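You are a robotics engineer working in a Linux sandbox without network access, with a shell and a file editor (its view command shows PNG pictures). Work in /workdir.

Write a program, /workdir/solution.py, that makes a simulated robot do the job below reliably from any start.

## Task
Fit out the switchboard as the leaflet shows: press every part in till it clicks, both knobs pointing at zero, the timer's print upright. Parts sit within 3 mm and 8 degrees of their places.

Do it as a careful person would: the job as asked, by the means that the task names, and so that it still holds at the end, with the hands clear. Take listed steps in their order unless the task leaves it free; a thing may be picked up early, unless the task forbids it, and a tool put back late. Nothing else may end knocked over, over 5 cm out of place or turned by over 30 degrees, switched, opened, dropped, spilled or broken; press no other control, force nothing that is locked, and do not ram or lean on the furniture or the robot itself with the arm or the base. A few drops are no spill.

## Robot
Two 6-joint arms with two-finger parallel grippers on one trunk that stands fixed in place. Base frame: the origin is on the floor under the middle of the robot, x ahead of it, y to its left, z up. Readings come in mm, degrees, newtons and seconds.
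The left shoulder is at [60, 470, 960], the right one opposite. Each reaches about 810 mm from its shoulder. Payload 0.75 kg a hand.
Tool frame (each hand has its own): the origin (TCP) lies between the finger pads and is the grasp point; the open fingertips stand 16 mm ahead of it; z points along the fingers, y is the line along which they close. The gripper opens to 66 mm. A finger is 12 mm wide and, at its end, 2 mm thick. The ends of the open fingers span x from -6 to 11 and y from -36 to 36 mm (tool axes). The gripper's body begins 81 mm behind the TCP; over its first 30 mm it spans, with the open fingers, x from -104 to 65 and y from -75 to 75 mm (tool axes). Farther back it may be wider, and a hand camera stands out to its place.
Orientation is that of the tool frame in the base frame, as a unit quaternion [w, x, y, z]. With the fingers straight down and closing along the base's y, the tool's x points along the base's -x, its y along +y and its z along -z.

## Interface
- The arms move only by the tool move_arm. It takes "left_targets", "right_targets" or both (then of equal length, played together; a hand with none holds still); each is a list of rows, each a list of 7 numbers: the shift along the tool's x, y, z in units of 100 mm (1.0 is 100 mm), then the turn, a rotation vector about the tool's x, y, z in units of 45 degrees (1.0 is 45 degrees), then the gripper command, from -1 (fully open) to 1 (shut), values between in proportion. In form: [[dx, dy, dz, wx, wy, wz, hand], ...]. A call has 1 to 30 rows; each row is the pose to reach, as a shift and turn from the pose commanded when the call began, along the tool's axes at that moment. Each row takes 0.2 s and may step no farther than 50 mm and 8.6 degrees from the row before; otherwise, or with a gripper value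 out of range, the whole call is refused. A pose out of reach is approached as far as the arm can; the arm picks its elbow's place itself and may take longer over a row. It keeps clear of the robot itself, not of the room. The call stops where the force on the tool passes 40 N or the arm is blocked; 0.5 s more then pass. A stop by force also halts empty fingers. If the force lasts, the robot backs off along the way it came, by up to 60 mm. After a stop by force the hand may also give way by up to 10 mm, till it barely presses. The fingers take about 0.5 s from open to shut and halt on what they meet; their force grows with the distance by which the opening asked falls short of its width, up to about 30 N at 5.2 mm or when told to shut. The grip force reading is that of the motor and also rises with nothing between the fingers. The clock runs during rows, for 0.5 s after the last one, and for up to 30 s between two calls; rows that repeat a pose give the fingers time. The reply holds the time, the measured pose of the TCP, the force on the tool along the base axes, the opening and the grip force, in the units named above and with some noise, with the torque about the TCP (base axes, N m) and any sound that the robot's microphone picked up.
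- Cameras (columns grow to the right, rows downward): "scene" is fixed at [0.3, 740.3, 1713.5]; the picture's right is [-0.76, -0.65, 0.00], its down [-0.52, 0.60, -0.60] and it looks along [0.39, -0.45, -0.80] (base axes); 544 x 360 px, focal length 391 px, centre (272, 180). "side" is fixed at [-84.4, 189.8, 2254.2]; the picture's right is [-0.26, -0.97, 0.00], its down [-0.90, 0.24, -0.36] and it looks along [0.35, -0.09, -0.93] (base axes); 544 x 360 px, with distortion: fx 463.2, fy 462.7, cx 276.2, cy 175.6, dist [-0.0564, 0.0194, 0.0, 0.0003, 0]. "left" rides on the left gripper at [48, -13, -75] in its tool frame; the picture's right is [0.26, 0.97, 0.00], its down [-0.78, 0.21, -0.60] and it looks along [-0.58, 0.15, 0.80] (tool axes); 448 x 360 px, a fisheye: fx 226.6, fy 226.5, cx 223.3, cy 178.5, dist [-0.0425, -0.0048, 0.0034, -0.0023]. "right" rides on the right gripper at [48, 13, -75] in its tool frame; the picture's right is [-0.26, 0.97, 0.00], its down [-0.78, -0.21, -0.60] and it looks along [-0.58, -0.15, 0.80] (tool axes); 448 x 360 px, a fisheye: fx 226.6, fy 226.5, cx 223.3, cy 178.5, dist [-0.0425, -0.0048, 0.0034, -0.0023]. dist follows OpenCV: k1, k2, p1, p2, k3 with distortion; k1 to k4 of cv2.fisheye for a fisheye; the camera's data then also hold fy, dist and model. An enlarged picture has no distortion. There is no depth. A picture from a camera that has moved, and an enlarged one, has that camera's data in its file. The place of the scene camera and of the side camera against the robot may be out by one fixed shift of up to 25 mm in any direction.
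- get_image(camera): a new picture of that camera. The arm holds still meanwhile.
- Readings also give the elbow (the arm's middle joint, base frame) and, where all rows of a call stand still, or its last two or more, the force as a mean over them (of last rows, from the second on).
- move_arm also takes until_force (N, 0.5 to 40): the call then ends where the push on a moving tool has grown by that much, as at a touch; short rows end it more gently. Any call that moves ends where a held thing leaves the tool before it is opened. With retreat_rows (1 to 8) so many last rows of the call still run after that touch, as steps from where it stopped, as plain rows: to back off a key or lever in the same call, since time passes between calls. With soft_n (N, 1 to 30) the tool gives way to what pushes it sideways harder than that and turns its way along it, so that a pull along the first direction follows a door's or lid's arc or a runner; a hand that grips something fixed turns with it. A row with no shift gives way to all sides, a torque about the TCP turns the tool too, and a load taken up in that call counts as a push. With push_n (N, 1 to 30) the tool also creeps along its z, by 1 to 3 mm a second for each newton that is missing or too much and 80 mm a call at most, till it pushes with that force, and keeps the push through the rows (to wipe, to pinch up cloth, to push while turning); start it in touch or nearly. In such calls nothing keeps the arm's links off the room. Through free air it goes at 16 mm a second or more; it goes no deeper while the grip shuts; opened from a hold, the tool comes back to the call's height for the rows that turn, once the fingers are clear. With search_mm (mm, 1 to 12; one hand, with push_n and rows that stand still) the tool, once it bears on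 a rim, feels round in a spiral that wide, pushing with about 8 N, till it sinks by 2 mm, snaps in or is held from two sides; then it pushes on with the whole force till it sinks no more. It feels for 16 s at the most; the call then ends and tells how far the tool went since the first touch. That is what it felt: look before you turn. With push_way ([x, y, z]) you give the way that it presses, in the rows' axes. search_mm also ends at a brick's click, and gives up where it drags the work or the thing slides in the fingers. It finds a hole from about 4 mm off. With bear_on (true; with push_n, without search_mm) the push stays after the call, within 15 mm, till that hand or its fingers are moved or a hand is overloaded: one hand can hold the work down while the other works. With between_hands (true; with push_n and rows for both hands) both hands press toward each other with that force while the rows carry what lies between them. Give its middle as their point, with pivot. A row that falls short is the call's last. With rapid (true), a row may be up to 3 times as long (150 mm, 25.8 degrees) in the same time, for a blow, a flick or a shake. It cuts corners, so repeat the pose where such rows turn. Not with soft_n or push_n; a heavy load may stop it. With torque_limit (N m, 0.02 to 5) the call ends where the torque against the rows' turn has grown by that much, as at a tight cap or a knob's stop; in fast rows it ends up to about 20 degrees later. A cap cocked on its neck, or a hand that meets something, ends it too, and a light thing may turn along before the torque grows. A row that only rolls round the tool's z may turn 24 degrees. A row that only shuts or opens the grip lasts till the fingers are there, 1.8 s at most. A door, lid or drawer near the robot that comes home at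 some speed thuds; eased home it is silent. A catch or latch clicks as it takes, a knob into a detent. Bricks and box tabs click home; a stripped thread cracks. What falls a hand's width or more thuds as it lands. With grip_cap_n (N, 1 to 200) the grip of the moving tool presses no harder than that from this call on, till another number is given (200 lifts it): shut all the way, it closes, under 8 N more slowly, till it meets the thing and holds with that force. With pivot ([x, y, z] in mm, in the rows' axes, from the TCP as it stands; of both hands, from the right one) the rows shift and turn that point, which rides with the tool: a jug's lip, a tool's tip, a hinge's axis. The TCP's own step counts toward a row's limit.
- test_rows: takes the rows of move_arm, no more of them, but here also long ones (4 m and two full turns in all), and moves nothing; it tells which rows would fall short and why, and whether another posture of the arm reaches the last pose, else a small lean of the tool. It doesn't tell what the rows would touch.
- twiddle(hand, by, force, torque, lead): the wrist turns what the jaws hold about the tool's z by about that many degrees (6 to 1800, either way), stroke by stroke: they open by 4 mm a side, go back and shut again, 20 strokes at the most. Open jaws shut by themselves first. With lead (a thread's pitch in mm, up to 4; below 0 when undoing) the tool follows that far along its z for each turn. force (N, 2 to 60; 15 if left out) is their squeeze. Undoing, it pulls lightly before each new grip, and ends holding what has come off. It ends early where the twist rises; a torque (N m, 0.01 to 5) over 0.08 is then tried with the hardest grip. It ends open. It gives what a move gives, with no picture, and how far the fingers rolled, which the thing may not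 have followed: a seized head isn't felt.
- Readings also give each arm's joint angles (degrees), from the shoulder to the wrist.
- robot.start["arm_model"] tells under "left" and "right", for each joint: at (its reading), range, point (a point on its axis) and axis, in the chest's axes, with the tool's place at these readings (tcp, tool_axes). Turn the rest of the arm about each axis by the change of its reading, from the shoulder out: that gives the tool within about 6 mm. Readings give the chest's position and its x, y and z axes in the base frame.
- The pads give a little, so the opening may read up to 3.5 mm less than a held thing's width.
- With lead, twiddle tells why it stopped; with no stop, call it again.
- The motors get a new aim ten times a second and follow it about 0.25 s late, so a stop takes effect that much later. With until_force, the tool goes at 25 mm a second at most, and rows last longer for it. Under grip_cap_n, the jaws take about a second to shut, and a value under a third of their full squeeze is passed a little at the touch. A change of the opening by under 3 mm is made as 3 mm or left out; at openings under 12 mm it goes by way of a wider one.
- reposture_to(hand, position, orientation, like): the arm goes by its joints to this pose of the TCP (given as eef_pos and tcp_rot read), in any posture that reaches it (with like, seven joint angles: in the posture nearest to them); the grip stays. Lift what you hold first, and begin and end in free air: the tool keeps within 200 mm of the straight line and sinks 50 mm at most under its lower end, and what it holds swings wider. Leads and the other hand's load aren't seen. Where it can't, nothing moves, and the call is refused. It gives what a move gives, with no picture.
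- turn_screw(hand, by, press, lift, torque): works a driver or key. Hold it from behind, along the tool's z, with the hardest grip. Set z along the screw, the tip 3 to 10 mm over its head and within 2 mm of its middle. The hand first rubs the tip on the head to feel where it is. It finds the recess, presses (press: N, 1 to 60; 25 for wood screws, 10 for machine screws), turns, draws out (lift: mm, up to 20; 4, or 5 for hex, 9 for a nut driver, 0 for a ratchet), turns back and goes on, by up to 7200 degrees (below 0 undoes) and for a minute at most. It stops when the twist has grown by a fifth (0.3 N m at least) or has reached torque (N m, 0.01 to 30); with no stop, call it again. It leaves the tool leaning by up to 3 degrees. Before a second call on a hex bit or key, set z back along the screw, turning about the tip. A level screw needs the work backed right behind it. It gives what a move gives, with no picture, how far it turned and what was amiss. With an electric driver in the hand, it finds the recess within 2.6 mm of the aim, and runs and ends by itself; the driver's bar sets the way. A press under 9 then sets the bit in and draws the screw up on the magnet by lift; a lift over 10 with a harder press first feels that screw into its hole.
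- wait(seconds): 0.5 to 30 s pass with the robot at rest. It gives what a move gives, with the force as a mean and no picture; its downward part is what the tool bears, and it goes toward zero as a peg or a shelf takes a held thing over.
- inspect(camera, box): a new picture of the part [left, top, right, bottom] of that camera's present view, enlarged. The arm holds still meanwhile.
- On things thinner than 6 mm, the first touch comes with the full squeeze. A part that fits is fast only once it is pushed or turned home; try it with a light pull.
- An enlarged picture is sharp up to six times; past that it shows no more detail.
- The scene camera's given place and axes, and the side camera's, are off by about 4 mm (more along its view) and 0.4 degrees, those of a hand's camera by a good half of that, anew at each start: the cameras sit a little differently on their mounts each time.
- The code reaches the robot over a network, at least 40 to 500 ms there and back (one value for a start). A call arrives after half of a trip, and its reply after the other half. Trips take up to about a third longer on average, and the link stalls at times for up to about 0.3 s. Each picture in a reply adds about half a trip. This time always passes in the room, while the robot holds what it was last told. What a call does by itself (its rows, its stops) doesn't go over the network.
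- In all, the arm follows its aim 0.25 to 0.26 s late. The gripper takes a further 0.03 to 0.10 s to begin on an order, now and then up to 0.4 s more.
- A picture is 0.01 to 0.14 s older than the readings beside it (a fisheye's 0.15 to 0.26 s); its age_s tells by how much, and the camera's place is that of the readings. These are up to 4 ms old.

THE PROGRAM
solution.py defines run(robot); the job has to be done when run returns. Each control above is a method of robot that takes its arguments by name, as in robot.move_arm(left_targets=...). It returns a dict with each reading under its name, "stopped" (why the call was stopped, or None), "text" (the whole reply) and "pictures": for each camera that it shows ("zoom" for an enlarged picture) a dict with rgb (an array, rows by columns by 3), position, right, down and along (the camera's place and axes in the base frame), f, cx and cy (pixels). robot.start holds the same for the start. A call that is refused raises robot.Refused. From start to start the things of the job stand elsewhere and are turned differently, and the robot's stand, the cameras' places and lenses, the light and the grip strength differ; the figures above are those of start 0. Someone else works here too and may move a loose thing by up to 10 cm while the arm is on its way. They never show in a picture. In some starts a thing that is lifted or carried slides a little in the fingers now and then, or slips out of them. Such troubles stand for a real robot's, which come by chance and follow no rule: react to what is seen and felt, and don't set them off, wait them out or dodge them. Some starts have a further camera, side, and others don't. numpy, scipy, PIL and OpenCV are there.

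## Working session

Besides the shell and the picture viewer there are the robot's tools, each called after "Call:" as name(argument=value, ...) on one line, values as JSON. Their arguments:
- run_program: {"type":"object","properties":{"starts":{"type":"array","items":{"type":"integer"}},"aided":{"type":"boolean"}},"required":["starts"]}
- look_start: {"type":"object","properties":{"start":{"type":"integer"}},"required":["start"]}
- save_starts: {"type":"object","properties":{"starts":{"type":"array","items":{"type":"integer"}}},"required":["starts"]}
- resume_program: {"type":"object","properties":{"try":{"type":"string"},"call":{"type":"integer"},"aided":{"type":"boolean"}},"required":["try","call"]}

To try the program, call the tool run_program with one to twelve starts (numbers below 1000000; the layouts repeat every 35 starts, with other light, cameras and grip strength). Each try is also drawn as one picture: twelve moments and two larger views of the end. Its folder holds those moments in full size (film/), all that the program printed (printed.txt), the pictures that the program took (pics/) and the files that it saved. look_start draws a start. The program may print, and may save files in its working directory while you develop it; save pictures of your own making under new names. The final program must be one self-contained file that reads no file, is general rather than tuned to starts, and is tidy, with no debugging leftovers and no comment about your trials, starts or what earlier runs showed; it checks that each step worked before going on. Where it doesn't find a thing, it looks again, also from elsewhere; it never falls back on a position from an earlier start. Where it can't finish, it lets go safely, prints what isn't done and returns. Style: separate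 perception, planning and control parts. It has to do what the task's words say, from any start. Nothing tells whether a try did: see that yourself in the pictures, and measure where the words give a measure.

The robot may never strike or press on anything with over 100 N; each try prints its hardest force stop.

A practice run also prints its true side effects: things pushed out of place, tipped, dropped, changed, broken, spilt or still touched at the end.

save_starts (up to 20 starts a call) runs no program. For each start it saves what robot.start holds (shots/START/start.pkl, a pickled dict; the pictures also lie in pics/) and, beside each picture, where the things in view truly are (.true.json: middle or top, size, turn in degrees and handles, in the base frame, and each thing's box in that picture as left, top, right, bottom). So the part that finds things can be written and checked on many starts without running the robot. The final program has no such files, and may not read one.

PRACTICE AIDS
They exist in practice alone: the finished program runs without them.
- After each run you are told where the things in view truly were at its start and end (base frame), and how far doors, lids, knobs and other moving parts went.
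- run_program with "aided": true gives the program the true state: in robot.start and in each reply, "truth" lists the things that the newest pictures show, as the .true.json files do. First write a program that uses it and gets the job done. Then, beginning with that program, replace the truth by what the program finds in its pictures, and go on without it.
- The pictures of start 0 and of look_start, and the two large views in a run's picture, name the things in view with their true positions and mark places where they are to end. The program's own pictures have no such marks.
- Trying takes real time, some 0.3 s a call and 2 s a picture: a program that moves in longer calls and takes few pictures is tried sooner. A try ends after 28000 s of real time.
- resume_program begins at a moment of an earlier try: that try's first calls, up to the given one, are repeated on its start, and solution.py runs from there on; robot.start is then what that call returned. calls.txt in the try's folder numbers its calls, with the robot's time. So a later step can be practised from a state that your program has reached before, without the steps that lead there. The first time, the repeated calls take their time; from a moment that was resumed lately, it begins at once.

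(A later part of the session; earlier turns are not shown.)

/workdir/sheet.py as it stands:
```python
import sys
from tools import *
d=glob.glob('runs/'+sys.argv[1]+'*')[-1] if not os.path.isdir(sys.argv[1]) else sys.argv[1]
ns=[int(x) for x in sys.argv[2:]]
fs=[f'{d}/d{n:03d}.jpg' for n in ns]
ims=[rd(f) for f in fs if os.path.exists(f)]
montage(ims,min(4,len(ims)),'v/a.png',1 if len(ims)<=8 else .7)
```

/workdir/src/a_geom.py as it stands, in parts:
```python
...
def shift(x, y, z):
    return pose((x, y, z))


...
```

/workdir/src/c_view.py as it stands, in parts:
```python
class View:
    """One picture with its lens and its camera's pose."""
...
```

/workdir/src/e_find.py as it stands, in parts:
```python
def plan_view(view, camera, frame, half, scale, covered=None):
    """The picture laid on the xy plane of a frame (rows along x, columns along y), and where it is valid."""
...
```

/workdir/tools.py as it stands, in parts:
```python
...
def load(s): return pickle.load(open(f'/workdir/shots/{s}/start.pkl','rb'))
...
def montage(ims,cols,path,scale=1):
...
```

```bash
cd /workdir && cat runs/019_start0/out.txt
```

```text
left board 0.54 [492.3 -76.7 790.5]
    [0.7 0.6 0.6 0.6 0.6 0.7 0.7] [-0.   0.3 -0.  -3.4  2.2  1.4]
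right board 0.69 [520.8 -77.  783.5]
    [0.8 0.7 0.8 0.8 0.8 0.8 0.8] [-0.8 -0.1  0.1  4.7 -1.7 -1.8]
leaflet 0.78 [ 646.1 -116.1  743.1] board [506.5 -45.9 779.6]
[1 c54]  study red lens left [595.  357.3 751.5] 0.87 err [-4.9 11.1 -4.1] tilt 0/0
[2 c57]  study timer right [ 378.  -298.   762.5] 0.86 err [3.5 7.3 0.7] tilt 89/90
[3 c60]  study green lens left [706.  241.9 751.5] 0.82 err [-2.6 12.3 -4.1] tilt 0/0
[4 c63]  study relay right [350.5 -15.  754.5] 0.86 err [1.5 9.4 1.2] tilt 89/91
[5 c66]  study yellow lens left [545.3 175.1 751.5] 0.85 err [-1.4  9.  -2.5] tilt 0/0
[6 c69]  study relay right [ 670.3 -404.9  754.5] 0.79 err [5.  9.9 0.5] tilt 90/91
[7 c71]  study knob right [ 572.2 -287.7  753.4] 0.81 err [ 3.  10.1 -0.2] tilt 0/0
[8 c74]  study small fuse left [511.2 249.3 754. ] 0.76 err [-2.8  8.8 -2.7] tilt 90/90
[9 c76]  study porcelain fuse left [377.7 183.3 754. ] 0.79 err [-2.2  7.1 -1. ] tilt 89/90
[10 c79]  study knob right [ 523.4 -273.6  753.4] 0.76 err [3.8 9.3 0. ] tilt 0/0
[11 c82]  study porcelain fuse left [413.4 282.5 754. ] 0.78 err [-6.6  7.8 -1.8] tilt 90/90
== porcelain fuse left stops 0 twist 0 cost 3.3 width 58 z [-0.   0.8 -0.6] t=166
[12 c84]    see 0.85 [ 0.8  0.8 -2.2] 0.4 err [-5.8  8.6 -2.1] tilt 89/90
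    at pick [ 1.1 -0.1  0.3]
[13 c91]    held 57.0 0.82 [-0.6 -0.3 -0.3 -1.5 -0.1 -0. ]
[14 c93]    held 57.0 0.82 [-0.3 -0.2  0.3  0.6 -0.2  0.3]
[15 c95]    held 57.0 0.85 [-0.1 -0.1 -0.1  0.4  0.1 -0.5]
    board 0.62 [ 0.1 -0.8  1.  -0.6 -0.3  0.1]
    over [-0.1 -0.4  3.7]
    rub [ 0.8 -1.5  0.5] [-3.1  1.9  3. ]
    rub [ 0.9 -1.   0.2] [ 0.5 -1.2  6.8]
    rub [-0.3  0.7 -3.7] [ 1.9 -1.9  3.7]
    push 5 [-0.3  0.7  5.7] [-6.1  1.8  8.4]
    push 10 [-0.4  0.7  1.5] [-10.    3.2  12.4]
      heard snap
    push 15 [-0.5  0.4 -0.1] [-4.1  2.5 18. ]
    board 0.63 [ 0.2 -0.3  0.6 -0.3 -0.1 -0. ]
[16 c111]    seat 0.55 [ 0.  -0.5  0.4  0.4 -0.8 -0.9]
== porcelain fuse left stops 1 twist 0 cost 6.5 width 58 z [-0.  1. -0.] t=205
[17 c113]    see 0.85 [ 0.4  0.8 -1.1] 0.4 err [-1.8  7.9 -1. ] tilt 89/90
    at pick [-0.1  0.6  1.3]
[18 c118]    held 57.0 0.83 [-1.  -0.3 -0.6 -0.2  0.1 -0.1]
[19 c120]    held 57.0 0.83 [-0.7  0.4  0.3  0.1 -0.2  0.4]
    put [ 0.4  0.1 -1.1] [-1.1  0.9 10.8]
    put [ 0.8 -0.2 -1.9] [-3.2  3.9 25. ]
== porcelain fuse left stops 0 twist 0 cost 3.4 width 58 z [-0.   0.7 -0.7] t=231
[20 c128]    see 0.89 [-0.8  1.3 -0.9] 0.7 err [-3.5  7.1 -0.6] tilt 89/90
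    at pick [-0.   0.3  1.4]
[21 c133]    held 57.0 0.73 [ 1.5 -0.1 -2.4 -0.5 -0.  -0.3]
[22 c135]    held 57.0 0.77 [-0.7 -0.4  2.   0.4 -0.   0. ]
[23 c137]    held 57.0 0.74 [0.  0.2 0.1 0.2 0.  0. ]
    board 0.64 [-2.1  0.3  0.1 -0.2  0.  -0.1]
    over [ 0.7 -0.6  3.1]
    rub [ 0.1 -0.4 -2.1] [ 4.5 -1.3  3. ]
    rub [ 0.5  0.3 -5.6] [ 8.9 -4.7  4.8]
    push 5 [0.3 0.2 4.8] [-12.    6.    7.3]
    push 10 [ 0.4 -0.1  4.4] [-4.2  2.1 13. ]
    push 15 [ 0.6 -0.   3.5] [ 1.8 -0.7 16.5]
      heard snap
    push 19 [ 0.7  0.1 -0.7] [ 0.8 -0.8 20.3]
    board 0.62 [-1.9  0.2  0.7 -0.2  0.  -0. ]
[24 c150]    seat 0.69 [ 0.1 -0.5  0.6  0.3 -0.3  0.1]
== small fuse left stops 1 twist 0 cost 6.8 width 44 z [-0.  1. -0.] t=264
[25 c152]    see 0.78 [-0.6  1.7 -3.1] 0.3 err [-3.3 10.5 -3.1] tilt 90/90
    at pick [-0.8  0.5  1.1]
[26 c158]    held 42.9 0.81 [-1.1 -0.4  0.1  1.  -0.  -0.1]
[27 c160]    held 42.9 0.79 [-0.1 -0.9 -0.  -0.9  0.3 -0.8]
    put [ 0.2 -1.8 -0.5] [-4.2  4.8  5.3]
== small fuse right stops 0 twist 0 cost 3.6 width 44 z [-0.   0.7 -0.7] t=293
[28 c170]    see 0.83 [2.3 3.  0.2] 0.5 err [0.5 9.1 0.3] tilt 90/90
    at pick [-0.8 -0.1 -0.3]
[29 c179]    held 42.9 0.81 [ 0.  -0.8 -0.1  0.5 -0.6 -0.5]
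[30 c181]    held 42.9 0.85 [-0.2 -0.1  0.6 -0.1  0.  -0. ]
[31 c183]    held 42.9 0.88 [ 0.  -0.2  0.2  0.1  0.2  0.2]
    board 0.52 [-0.2 -0.9  0.3 -0.3  0.2  0.2]
    over [-0.3 -0.4 -0.3]
    rub [ 0.3  0.2 -1.3] [5.4 2.6 2.7]
    rub [ 0.2  0.  -4.5] [6.7 3.9 4.8]
    push 5 [0.3 0.1 7.1] [-8.4 -4.7  7.9]
    push 10 [ 0.5 -0.1  5.8] [-12.1  -6.6  13.2]
    push 15 [ 0.4 -0.2  5.2] [-4.9 -2.3 17.7]
      heard snap
    push 19 [ 0.5 -0.2  2.5] [ 1.5  1.2 17.6]
    board 0.56 [ 0.4 -0.4  2.9 -0.1  0.2  0.2]
[32 c199]    seat 0.84 [-0.1 -0.2 -0.1 -0.5  0.8  0.1]
== relay right stops 0 twist 0 cost 4.4 width 29 z [-0.   0.7 -0.8] t=342
[33 c201]    see 0.84 [ 0.  -0.9  1.1] 0.8 err [1.4 8.5 1.5] tilt 90/91
    at pick [1.  0.2 0.6]
[34 c211]    held 27.9 0.64 [-0.4 -0.2 -0.4  0.3  0.2 -0.2]
[35 c214]    held 27.9 0.85 [ 0.1 -0.4  0.1 -0.8 -0.4  0.2]
[36 c216]    held 27.9 0.89 [ 0.3 -0.2  0.  -0.3 -0.5  0.1]
    board 0.55 [-0.3 -1.1  0.4 -0.5  0.2  0.3]
    over [ 0.3 -0.7  2.4]
    rub [ 0.2  0.6 -0.9] [-10.6  -5.8   4.2]
    rub [-0.1  0.3 -2.7] [2.9 1.9 6.6]
    push 5 [0.  0.3 5.1] [ 5.7  0.6 12.3]
    push 10 [-0.   0.4  4.6] [ 6.8  1.8 14.1]
    push 15 [-0.2  0.4  2.3] [ 6.4  2.7 17.7]
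      heard snap
    push 19 [-0.3  0.1  0.3] [-1.6  0.6 20.7]
    board 0.56 [-0.5 -1.   0.3 -0.4  0.   0.3]
[37 c231]    seat 0.87 [ 0.3 -0.1  0.3 -0.2 -0.2 -0.1]
== relay right stops 1 twist 0 cost 8.8 width 44.0 z [-0.5  0.9 -0. ] t=388
[38 c233]    see 0.80 [0.  0.  0.3] 0.9 err [ 5.1 10.   0.6] tilt 91/91
    at pick [0.4 0.2 0.2]
[39 c240]    held 42.9 0.83 [-0.6 -1.2  0.1  0.1 -0.5  0.2]
[40 c242]    held 42.9 0.83 [-0.1 -0.1  0.3  0.3  0.4  0.4]
    put [ 2.5 -0.3  1.1] [-3.3 -0.7 12.1]
== relay right stops 0 twist 0 cost 2.0 width 29 z [-0.   0.8 -0.7] t=417
[41 c251]    see 0.77 [0.6 1.6 0.7] 1.2 err [6.4 8.1 1.3] tilt 90/91
    at pick [-0.6  1.3  0.2]
[42 c257]    held 27.9 0.97 [ 0.2 -0.6 -0.  -1.5 -0.8  0.5]
[43 c259]    held 27.9 0.79 [ 0.2  0.3  0.3 -0.  -0.5 -0.2]
[44 c261]    held 27.9 0.91 [-0.  -0.1  0.3  0.   0.2 -0. ]
    board 0.58 [-0.6 -1.3 -0.3 -0.6  0.3  0.2]
    over [0.6 0.5 3.1]
    rub [ 0.2  0.6 -0.7] [-10.4  -3.9   4. ]
    rub [-0.   0.3 -2.1] [-0.8 -0.2  5.9]
    rub [ 0.1  0.3 -2.2] [ 0.2 -0.4  7.2]
    push 5 [0.2 0.2 5.7] [ 2.6 -0.7 10.1]
    push 10 [0.1 0.5 5.4] [-6.2 -3.  13.6]
    push 15 [0.3 0.4 4.6] [ 1.3  0.2 17.7]
    push 19 [0.3 0.5 4.1] [-2.  -0.9 20.4]
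      heard snap
    push 23 [0.1 0.4 0.5] [-8.6 -1.2 22.7]
    board 0.55 [-0.8 -1.6 -0.3 -0.5  0.2  0.3]
[45 c277]    seat 0.83 [ 0.2 -0.   0.4 -0.1 -0.3 -0.6]
== timer right stops 0 twist 0 cost 1.8 width 45 z [-0.   0.8 -0.7] t=458
[46 c279]    see 0.85 [ 0.  -1.6 -0. ] 0.1 err [3.5 5.7 0.4] tilt 89/90
    at pick [-0.1 -0.3  0.7]
[47 c288]    held 44.1 0.84 [-0.1 -0.1 -0.3  0.8 -0.   0. ]
[48 c290]    held 44.1 0.90 [ 0.4 -0.3  0.9  0.8  0.3  0.4]
[49 c292]    held 44.1 0.84 [ 0.6 -0.3 -0.4 -0.6 -0.1  0.2]
    board 0.54 [ 0.  -0.5  1.   0.1 -0.1  0. ]
    over [1.1 0.3 3.3]
    rub [-1.5  0.2 -4.3] [-1.8 -0.3  2.3]
    push 5 [-0.9 -0.7  2.4] [0.5 1.4 3.3]
    push 10 [-0.4 -0.3  1.6] [-6.4 -3.2 15.9]
    push 15 [-0.1 -0.2  1.5] [-7.4 -2.9 21.7]
      heard snap
    push 19 [-0.4 -0.2  0.5] [-5.5 -4.4 25.1]
    board 0.50 [ 0.1 -0.6  1.2  0.1 -0.1 -0. ]
[50 c304]    seat 0.77 [ 0.   0.2 -0.2  0.4  0.  -0.3]
== red lens left stops 0 twist 0 cost 0.3 width 23 z [ 0.2  0.  -1. ] t=490
[51 c307]    see 0.89 [-0.1  0.5 -3.7] 0.4 err [-5.1 11.6 -4. ] tilt 0/0
    at pick [ 0.7  0.  -0.2]
[52 c314]    held 21.9 0.86 [-1.2  1.2  1.   0.   0.3 -0. ]
[53 c316]    held 21.9 0.85 [ 0.4  0.1 -0.2  0.  -0.   0. ]
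[54 c318]    held 21.9 0.90 [ 0.1  0.  -0.1  0.   0.2  0. ]
    board 0.56 [-0.2  0.4  3.2 -1.1  1.1  0. ]
    over [-0.3  1.2  2.4]
    rub [ 1.6 -1.2 -3.2] [-4.3  3.7  2.8]
    push 5 [ 0.2 -0.1  4. ] [ 3.5 -3.8  3.6]
    push 10 [0.1 0.  0.2] [ 1.5 -1.4  9.1]
      heard snap
    push 15 [ 0.6 -0.3 -1.1] [ 0.1 -0.8 19.3]
    board 0.56 [-0.4  0.9  0.3 -0.2 -0.2 -0. ]
[55 c332]    seat 0.85 [ 1.1  0.3  1.   0.4 -0.2 -0. ]
== yellow lens left stops 0 twist 0 cost 0.4 width 23 z [ 0.2 -0.1 -1. ] t=526
[56 c334]    see 0.89 [-0.1  1.3 -2.1] 0.3 err [-1.5 10.3 -2.5] tilt 0/0
    at pick [-0.6  0.  -1.1]
[57 c342]    held 21.9 0.91 [ 0.4  0.8  0.6  0.4  0.1 -0. ]
[58 c344]    held 21.9 0.92 [ 0.6 -0.  -0.2  0.4  0.3 -0. ]
[59 c346]    held 21.9 0.88 [ 0.1  0.2  0.2 -0.   0.2  0. ]
    board 0.48 [-0.1  0.2  0.8 -0.1  1.4 -0.3]
    over [-0.2  0.1  3.2]
    rub [ 1.1 -1.3 -2.9] [ 1.2 -1.8  2. ]
    push 5 [-0.1 -0.   4.2] [ 3.2 -4.3  4.2]
    push 10 [-0.  -0.5 -0. ] [ 4.4 -3.8 13.6]
      heard snap
    push 15 [-0.1 -0.3 -1.2] [-4.   4.6 16.3]
    board 0.44 [-0.3  0.6  0.6  0.  -0.3 -0.1]
[60 c357]    seat 0.80 [ 1.1 -0.1  0.9 -0.1 -0.6 -0. ]
== green lens left stops 0 twist 0 cost 2.2 width 23 z [ 0.6 -0.1 -0.8] t=552
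[61 c359]    see 0.82 [ 0.9  1.1 -3.4] 0.2 err [-1.7 13.4 -3.7] tilt 0/0
    at pick [ 0.4 -0.6  0.1]
[62 c366]    held 21.9 0.82 [-0.1  1.1  0.8 -0.   0.3  0. ]
[63 c368]    held 21.9 0.84 [-0.2  0.  -0.2 -0.3  1.1  0. ]
[64 c370]    held 21.9 0.82 [ 0.5  0.4 -0.1  0.6 -0.2 -0. ]
    board 0.51 [ 0.3  0.7  0.3 -0.1 -0.1  0.1]
    over [-0.7 -0.3  2.4]
    rub [-0.7 -1.9 -0.5] [-0.5  0.7  3.1]
    rub [-1.8 -1.2 -1.5] [-2.7  2.3  6.7]
    rub [-1.4 -1.2 -1.6] [-4.8  4.3  8.5]
    rub [-0.7 -1.2 -1.7] [-5.5  7.5  7.2]
    rub [-1.1 -0.8 -1.7] [-4.2  5.   6.5]
    rub [ 1.2  0.9 -8.9] [  6.  -10.6   2.3]
    push 5 [1.4 0.7 2.6] [-2.9  6.9  8.4]
    push 10 [1.3 0.2 2. ] [-1.7  4.6 13.4]
    push 15 [1.2 0.2 1.8] [-0.8  1.5 18.2]
    push 19 [1.2 0.1 1.5] [-4.2  9.3 20.7]
      heard snap
    push 23 [ 1.4 -0.1  0.9] [ 2.3 -2.3 25.8]
    board 0.50 [ 0.4  0.6  1.6 -0.3  0.   0.1]
[65 c391]    seat 0.50 [-0.3  0.3  1.5  0.1 -0.3  0. ]
== knob right stops 0 twist 0 cost 0.5 width 27.5 z [ 0.2 -0.1 -1. ] t=598
[66 c394]    see 0.80 [ 0.7 -0.4 -0.4] 2.2 err [ 3.7  9.5 -0.5] tilt 1/0
    at pick [ 0.8  0.4 -0.2]
[67 c401]    held 26.4 0.81 [ 0.4 -0.1  0.4 -0.1 -0.8  0.7]
[68 c404]    held 26.4 0.85 [-0.5  0.6  0.2  0.3  0.1 -0.6]
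[69 c406]    held 26.4 0.82 [0.2 0.3 0.3 0.1 0.2 0.1]
    board 0.56 [-0.1  0.9  0.6 -0.2  0.5  0.1]
    over [-0.4 -0.4  3.5]
    rub [ 0.2  0.3 -2. ] [-6.8 -9.8  4.5]
    rub [ 0.2 -0.6 -8. ] [4.4 4.7 1.8]
    push 5 [ 0.3 -0.2  0.1] [ 3.   3.5 10.5]
      heard snap
    push 10 [ 0.1 -0.5 -1. ] [ 0.6  0.7 15.9]
    board 0.56 [0.1 1.3 1.1 0.1 0.5 0.1]
[70 c418]    seat 0.75 [ 0.1  0.  -0.7  0.  -1.1 -0. ]
== knob right stops 0 twist 0 cost 0.2 width 27.5 z [ 0. -0. -1.] t=640
[71 c420]    see 0.79 [ 0.3  0.1 -0.8] 0.8 err [ 4.1  9.4 -1. ] tilt 0/0
    at pick [-0.4 -0.8 -0.4]
[72 c427]    held 27.0 0.63 [-0.4 -0.4  0.5  1.7 -0.5  0.7]
[73 c429]    held 27.0 0.67 [-0.1  0.2  0.7 -1.2  1.2 -2.9]
[74 c431]    held 27.0 0.61 [ 0.5  0.1  0.2 -0.5 -0.7  0.6]
    board 0.58 [-0.3  0.2  0.6 -0.1  0.3  0.1]
    over [-0.2  0.3  2.1]
    rub [ 0.1  0.5 -2.2] [-5.7 -4.   3.5]
    rub [-0.6 -0.5 -6.6] [0.6 0.1 3.2]
    push 5 [-0.4 -0.4  0.2] [-6.8 -5.7  4. ]
    push 10 [0.4 0.2 0.1] [-0.3 -0.8 17.2]
    push 15 [0.5 0.2 0.2] [ 0.6  0.1 21.6]
    push 19 [ 0.4  0.3 -0.2] [-9.8 -9.1 21.3]
    push 23 [ 0.2  0.  -1.9] [-3.9 -2.5 23.4]
      heard snap
    push 27 [ 0.  -0.3 -6.9] [ 1.2  1.6 26. ]
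    board 0.62 [-0.3  0.2  0.4 -0.4  0.3  0.1]
[75 c447]    seat 0.65 [-0.1 -0.4 -1.4  0.2 -0.   1.4]
calls 448 robot time 684.2 real 464 cpu 44
```

View /workdir/runs/019_start0/film.png

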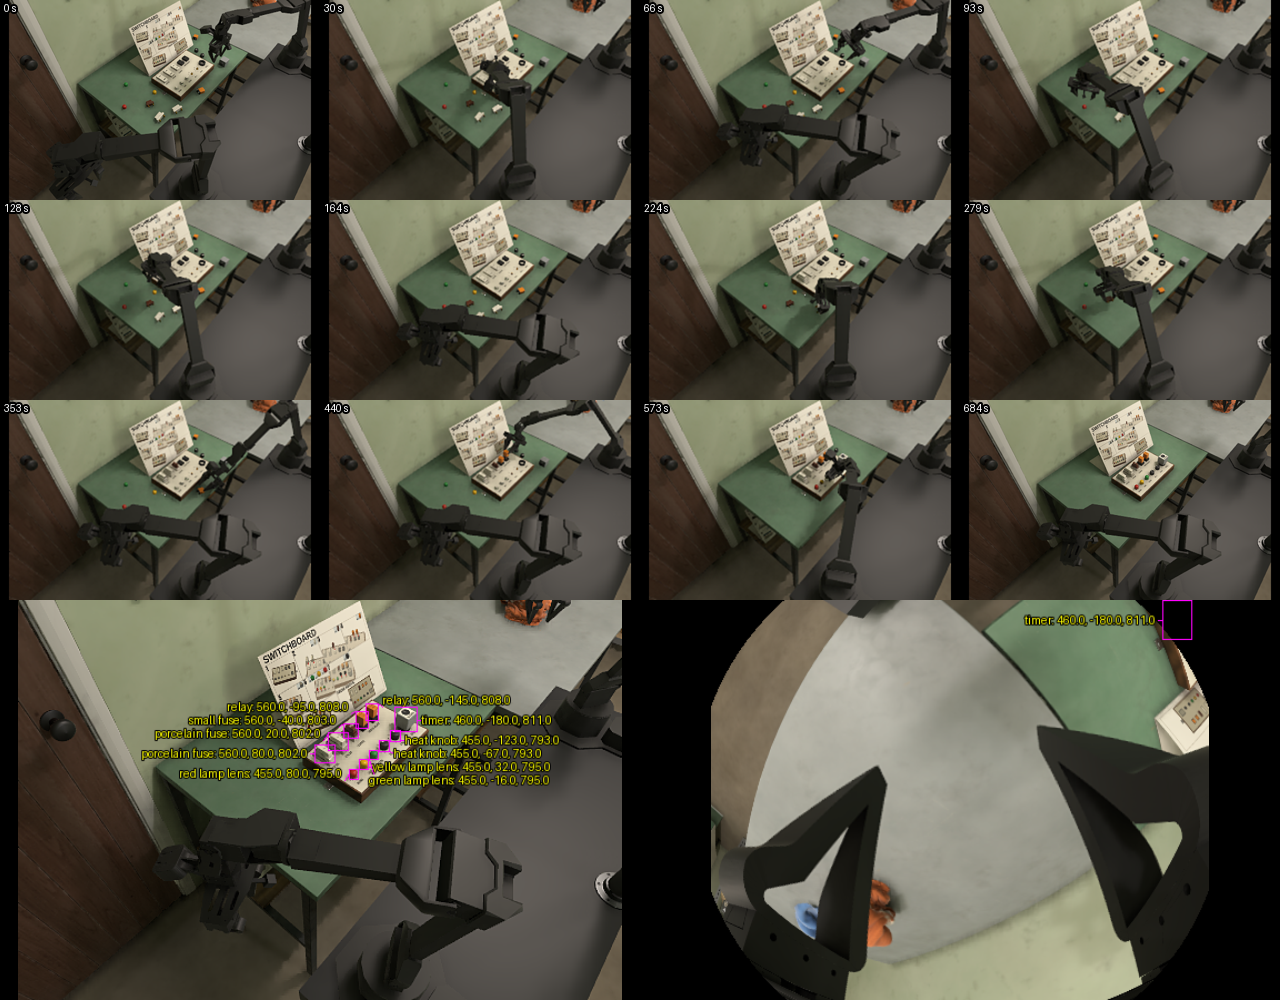

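```bash
cd /workdir && python3 sheet.py 019 46 47 49 50 70 71 74 75
```

```text
(no output)
```

View /workdir/v/a.png

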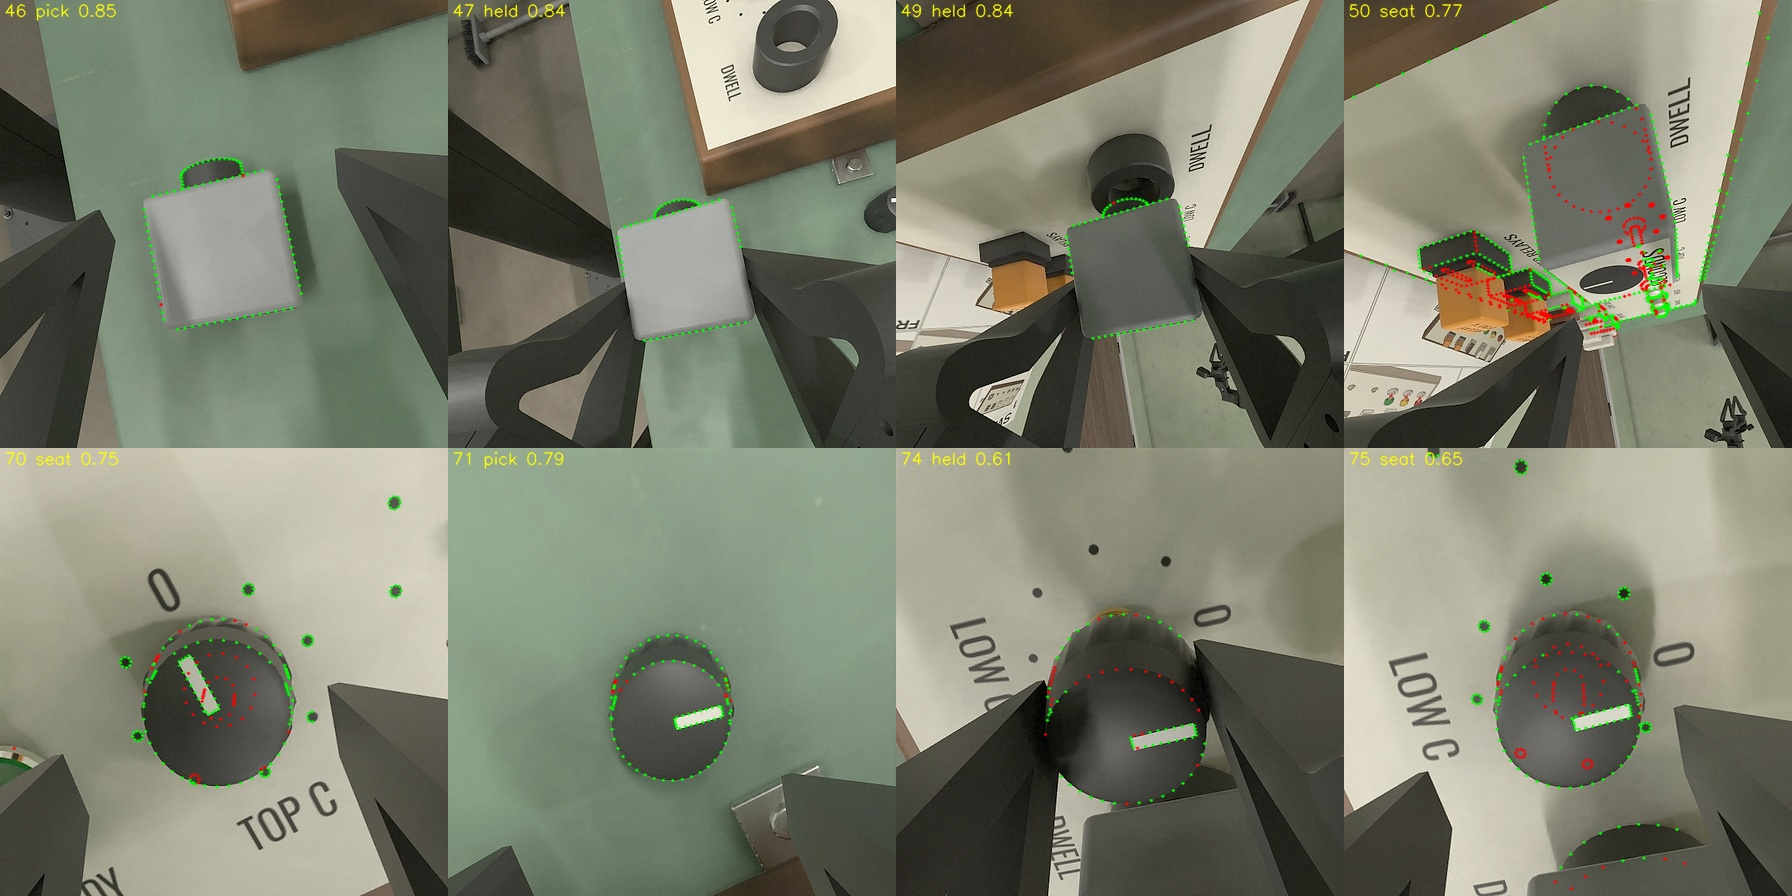

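```bash
cd /workdir && cat > t30.py <<'EOF'
from dev import *
D=pickle.load(open('runs/019_start0/D.pkl','rb')); ims=[]
for n,z,h in ((50,45,26),(70,19.9,26),(75,19.9,26),(74,19.9,26)):
    d=D[n-1]; v=View(d['pic'])
    c,ok=plan_view(v,d['cam'],d['T'][0]@shift(0,0,z),(h,h),.125)
    im=np.ascontiguousarray((255*c**.7).astype(np.uint8)[::-1,::-1])
    for k in range(-25,26,5): 
        p=int((h-k)/.125); cv2.line(im,(0,p),(8,p),(255,0,0),1); cv2.line(im,(p,0),(p,8),(255,0,0),1)
    cv2.line(im,(208,0),(208,416),(255,0,0),1);cv2.line(im,(0,208),(416,208),(255,0,0),1)
    ims.append(im)
montage(ims,4,'v/a.png')
EOF
python3 t30.py
```

```text
(no output)
```

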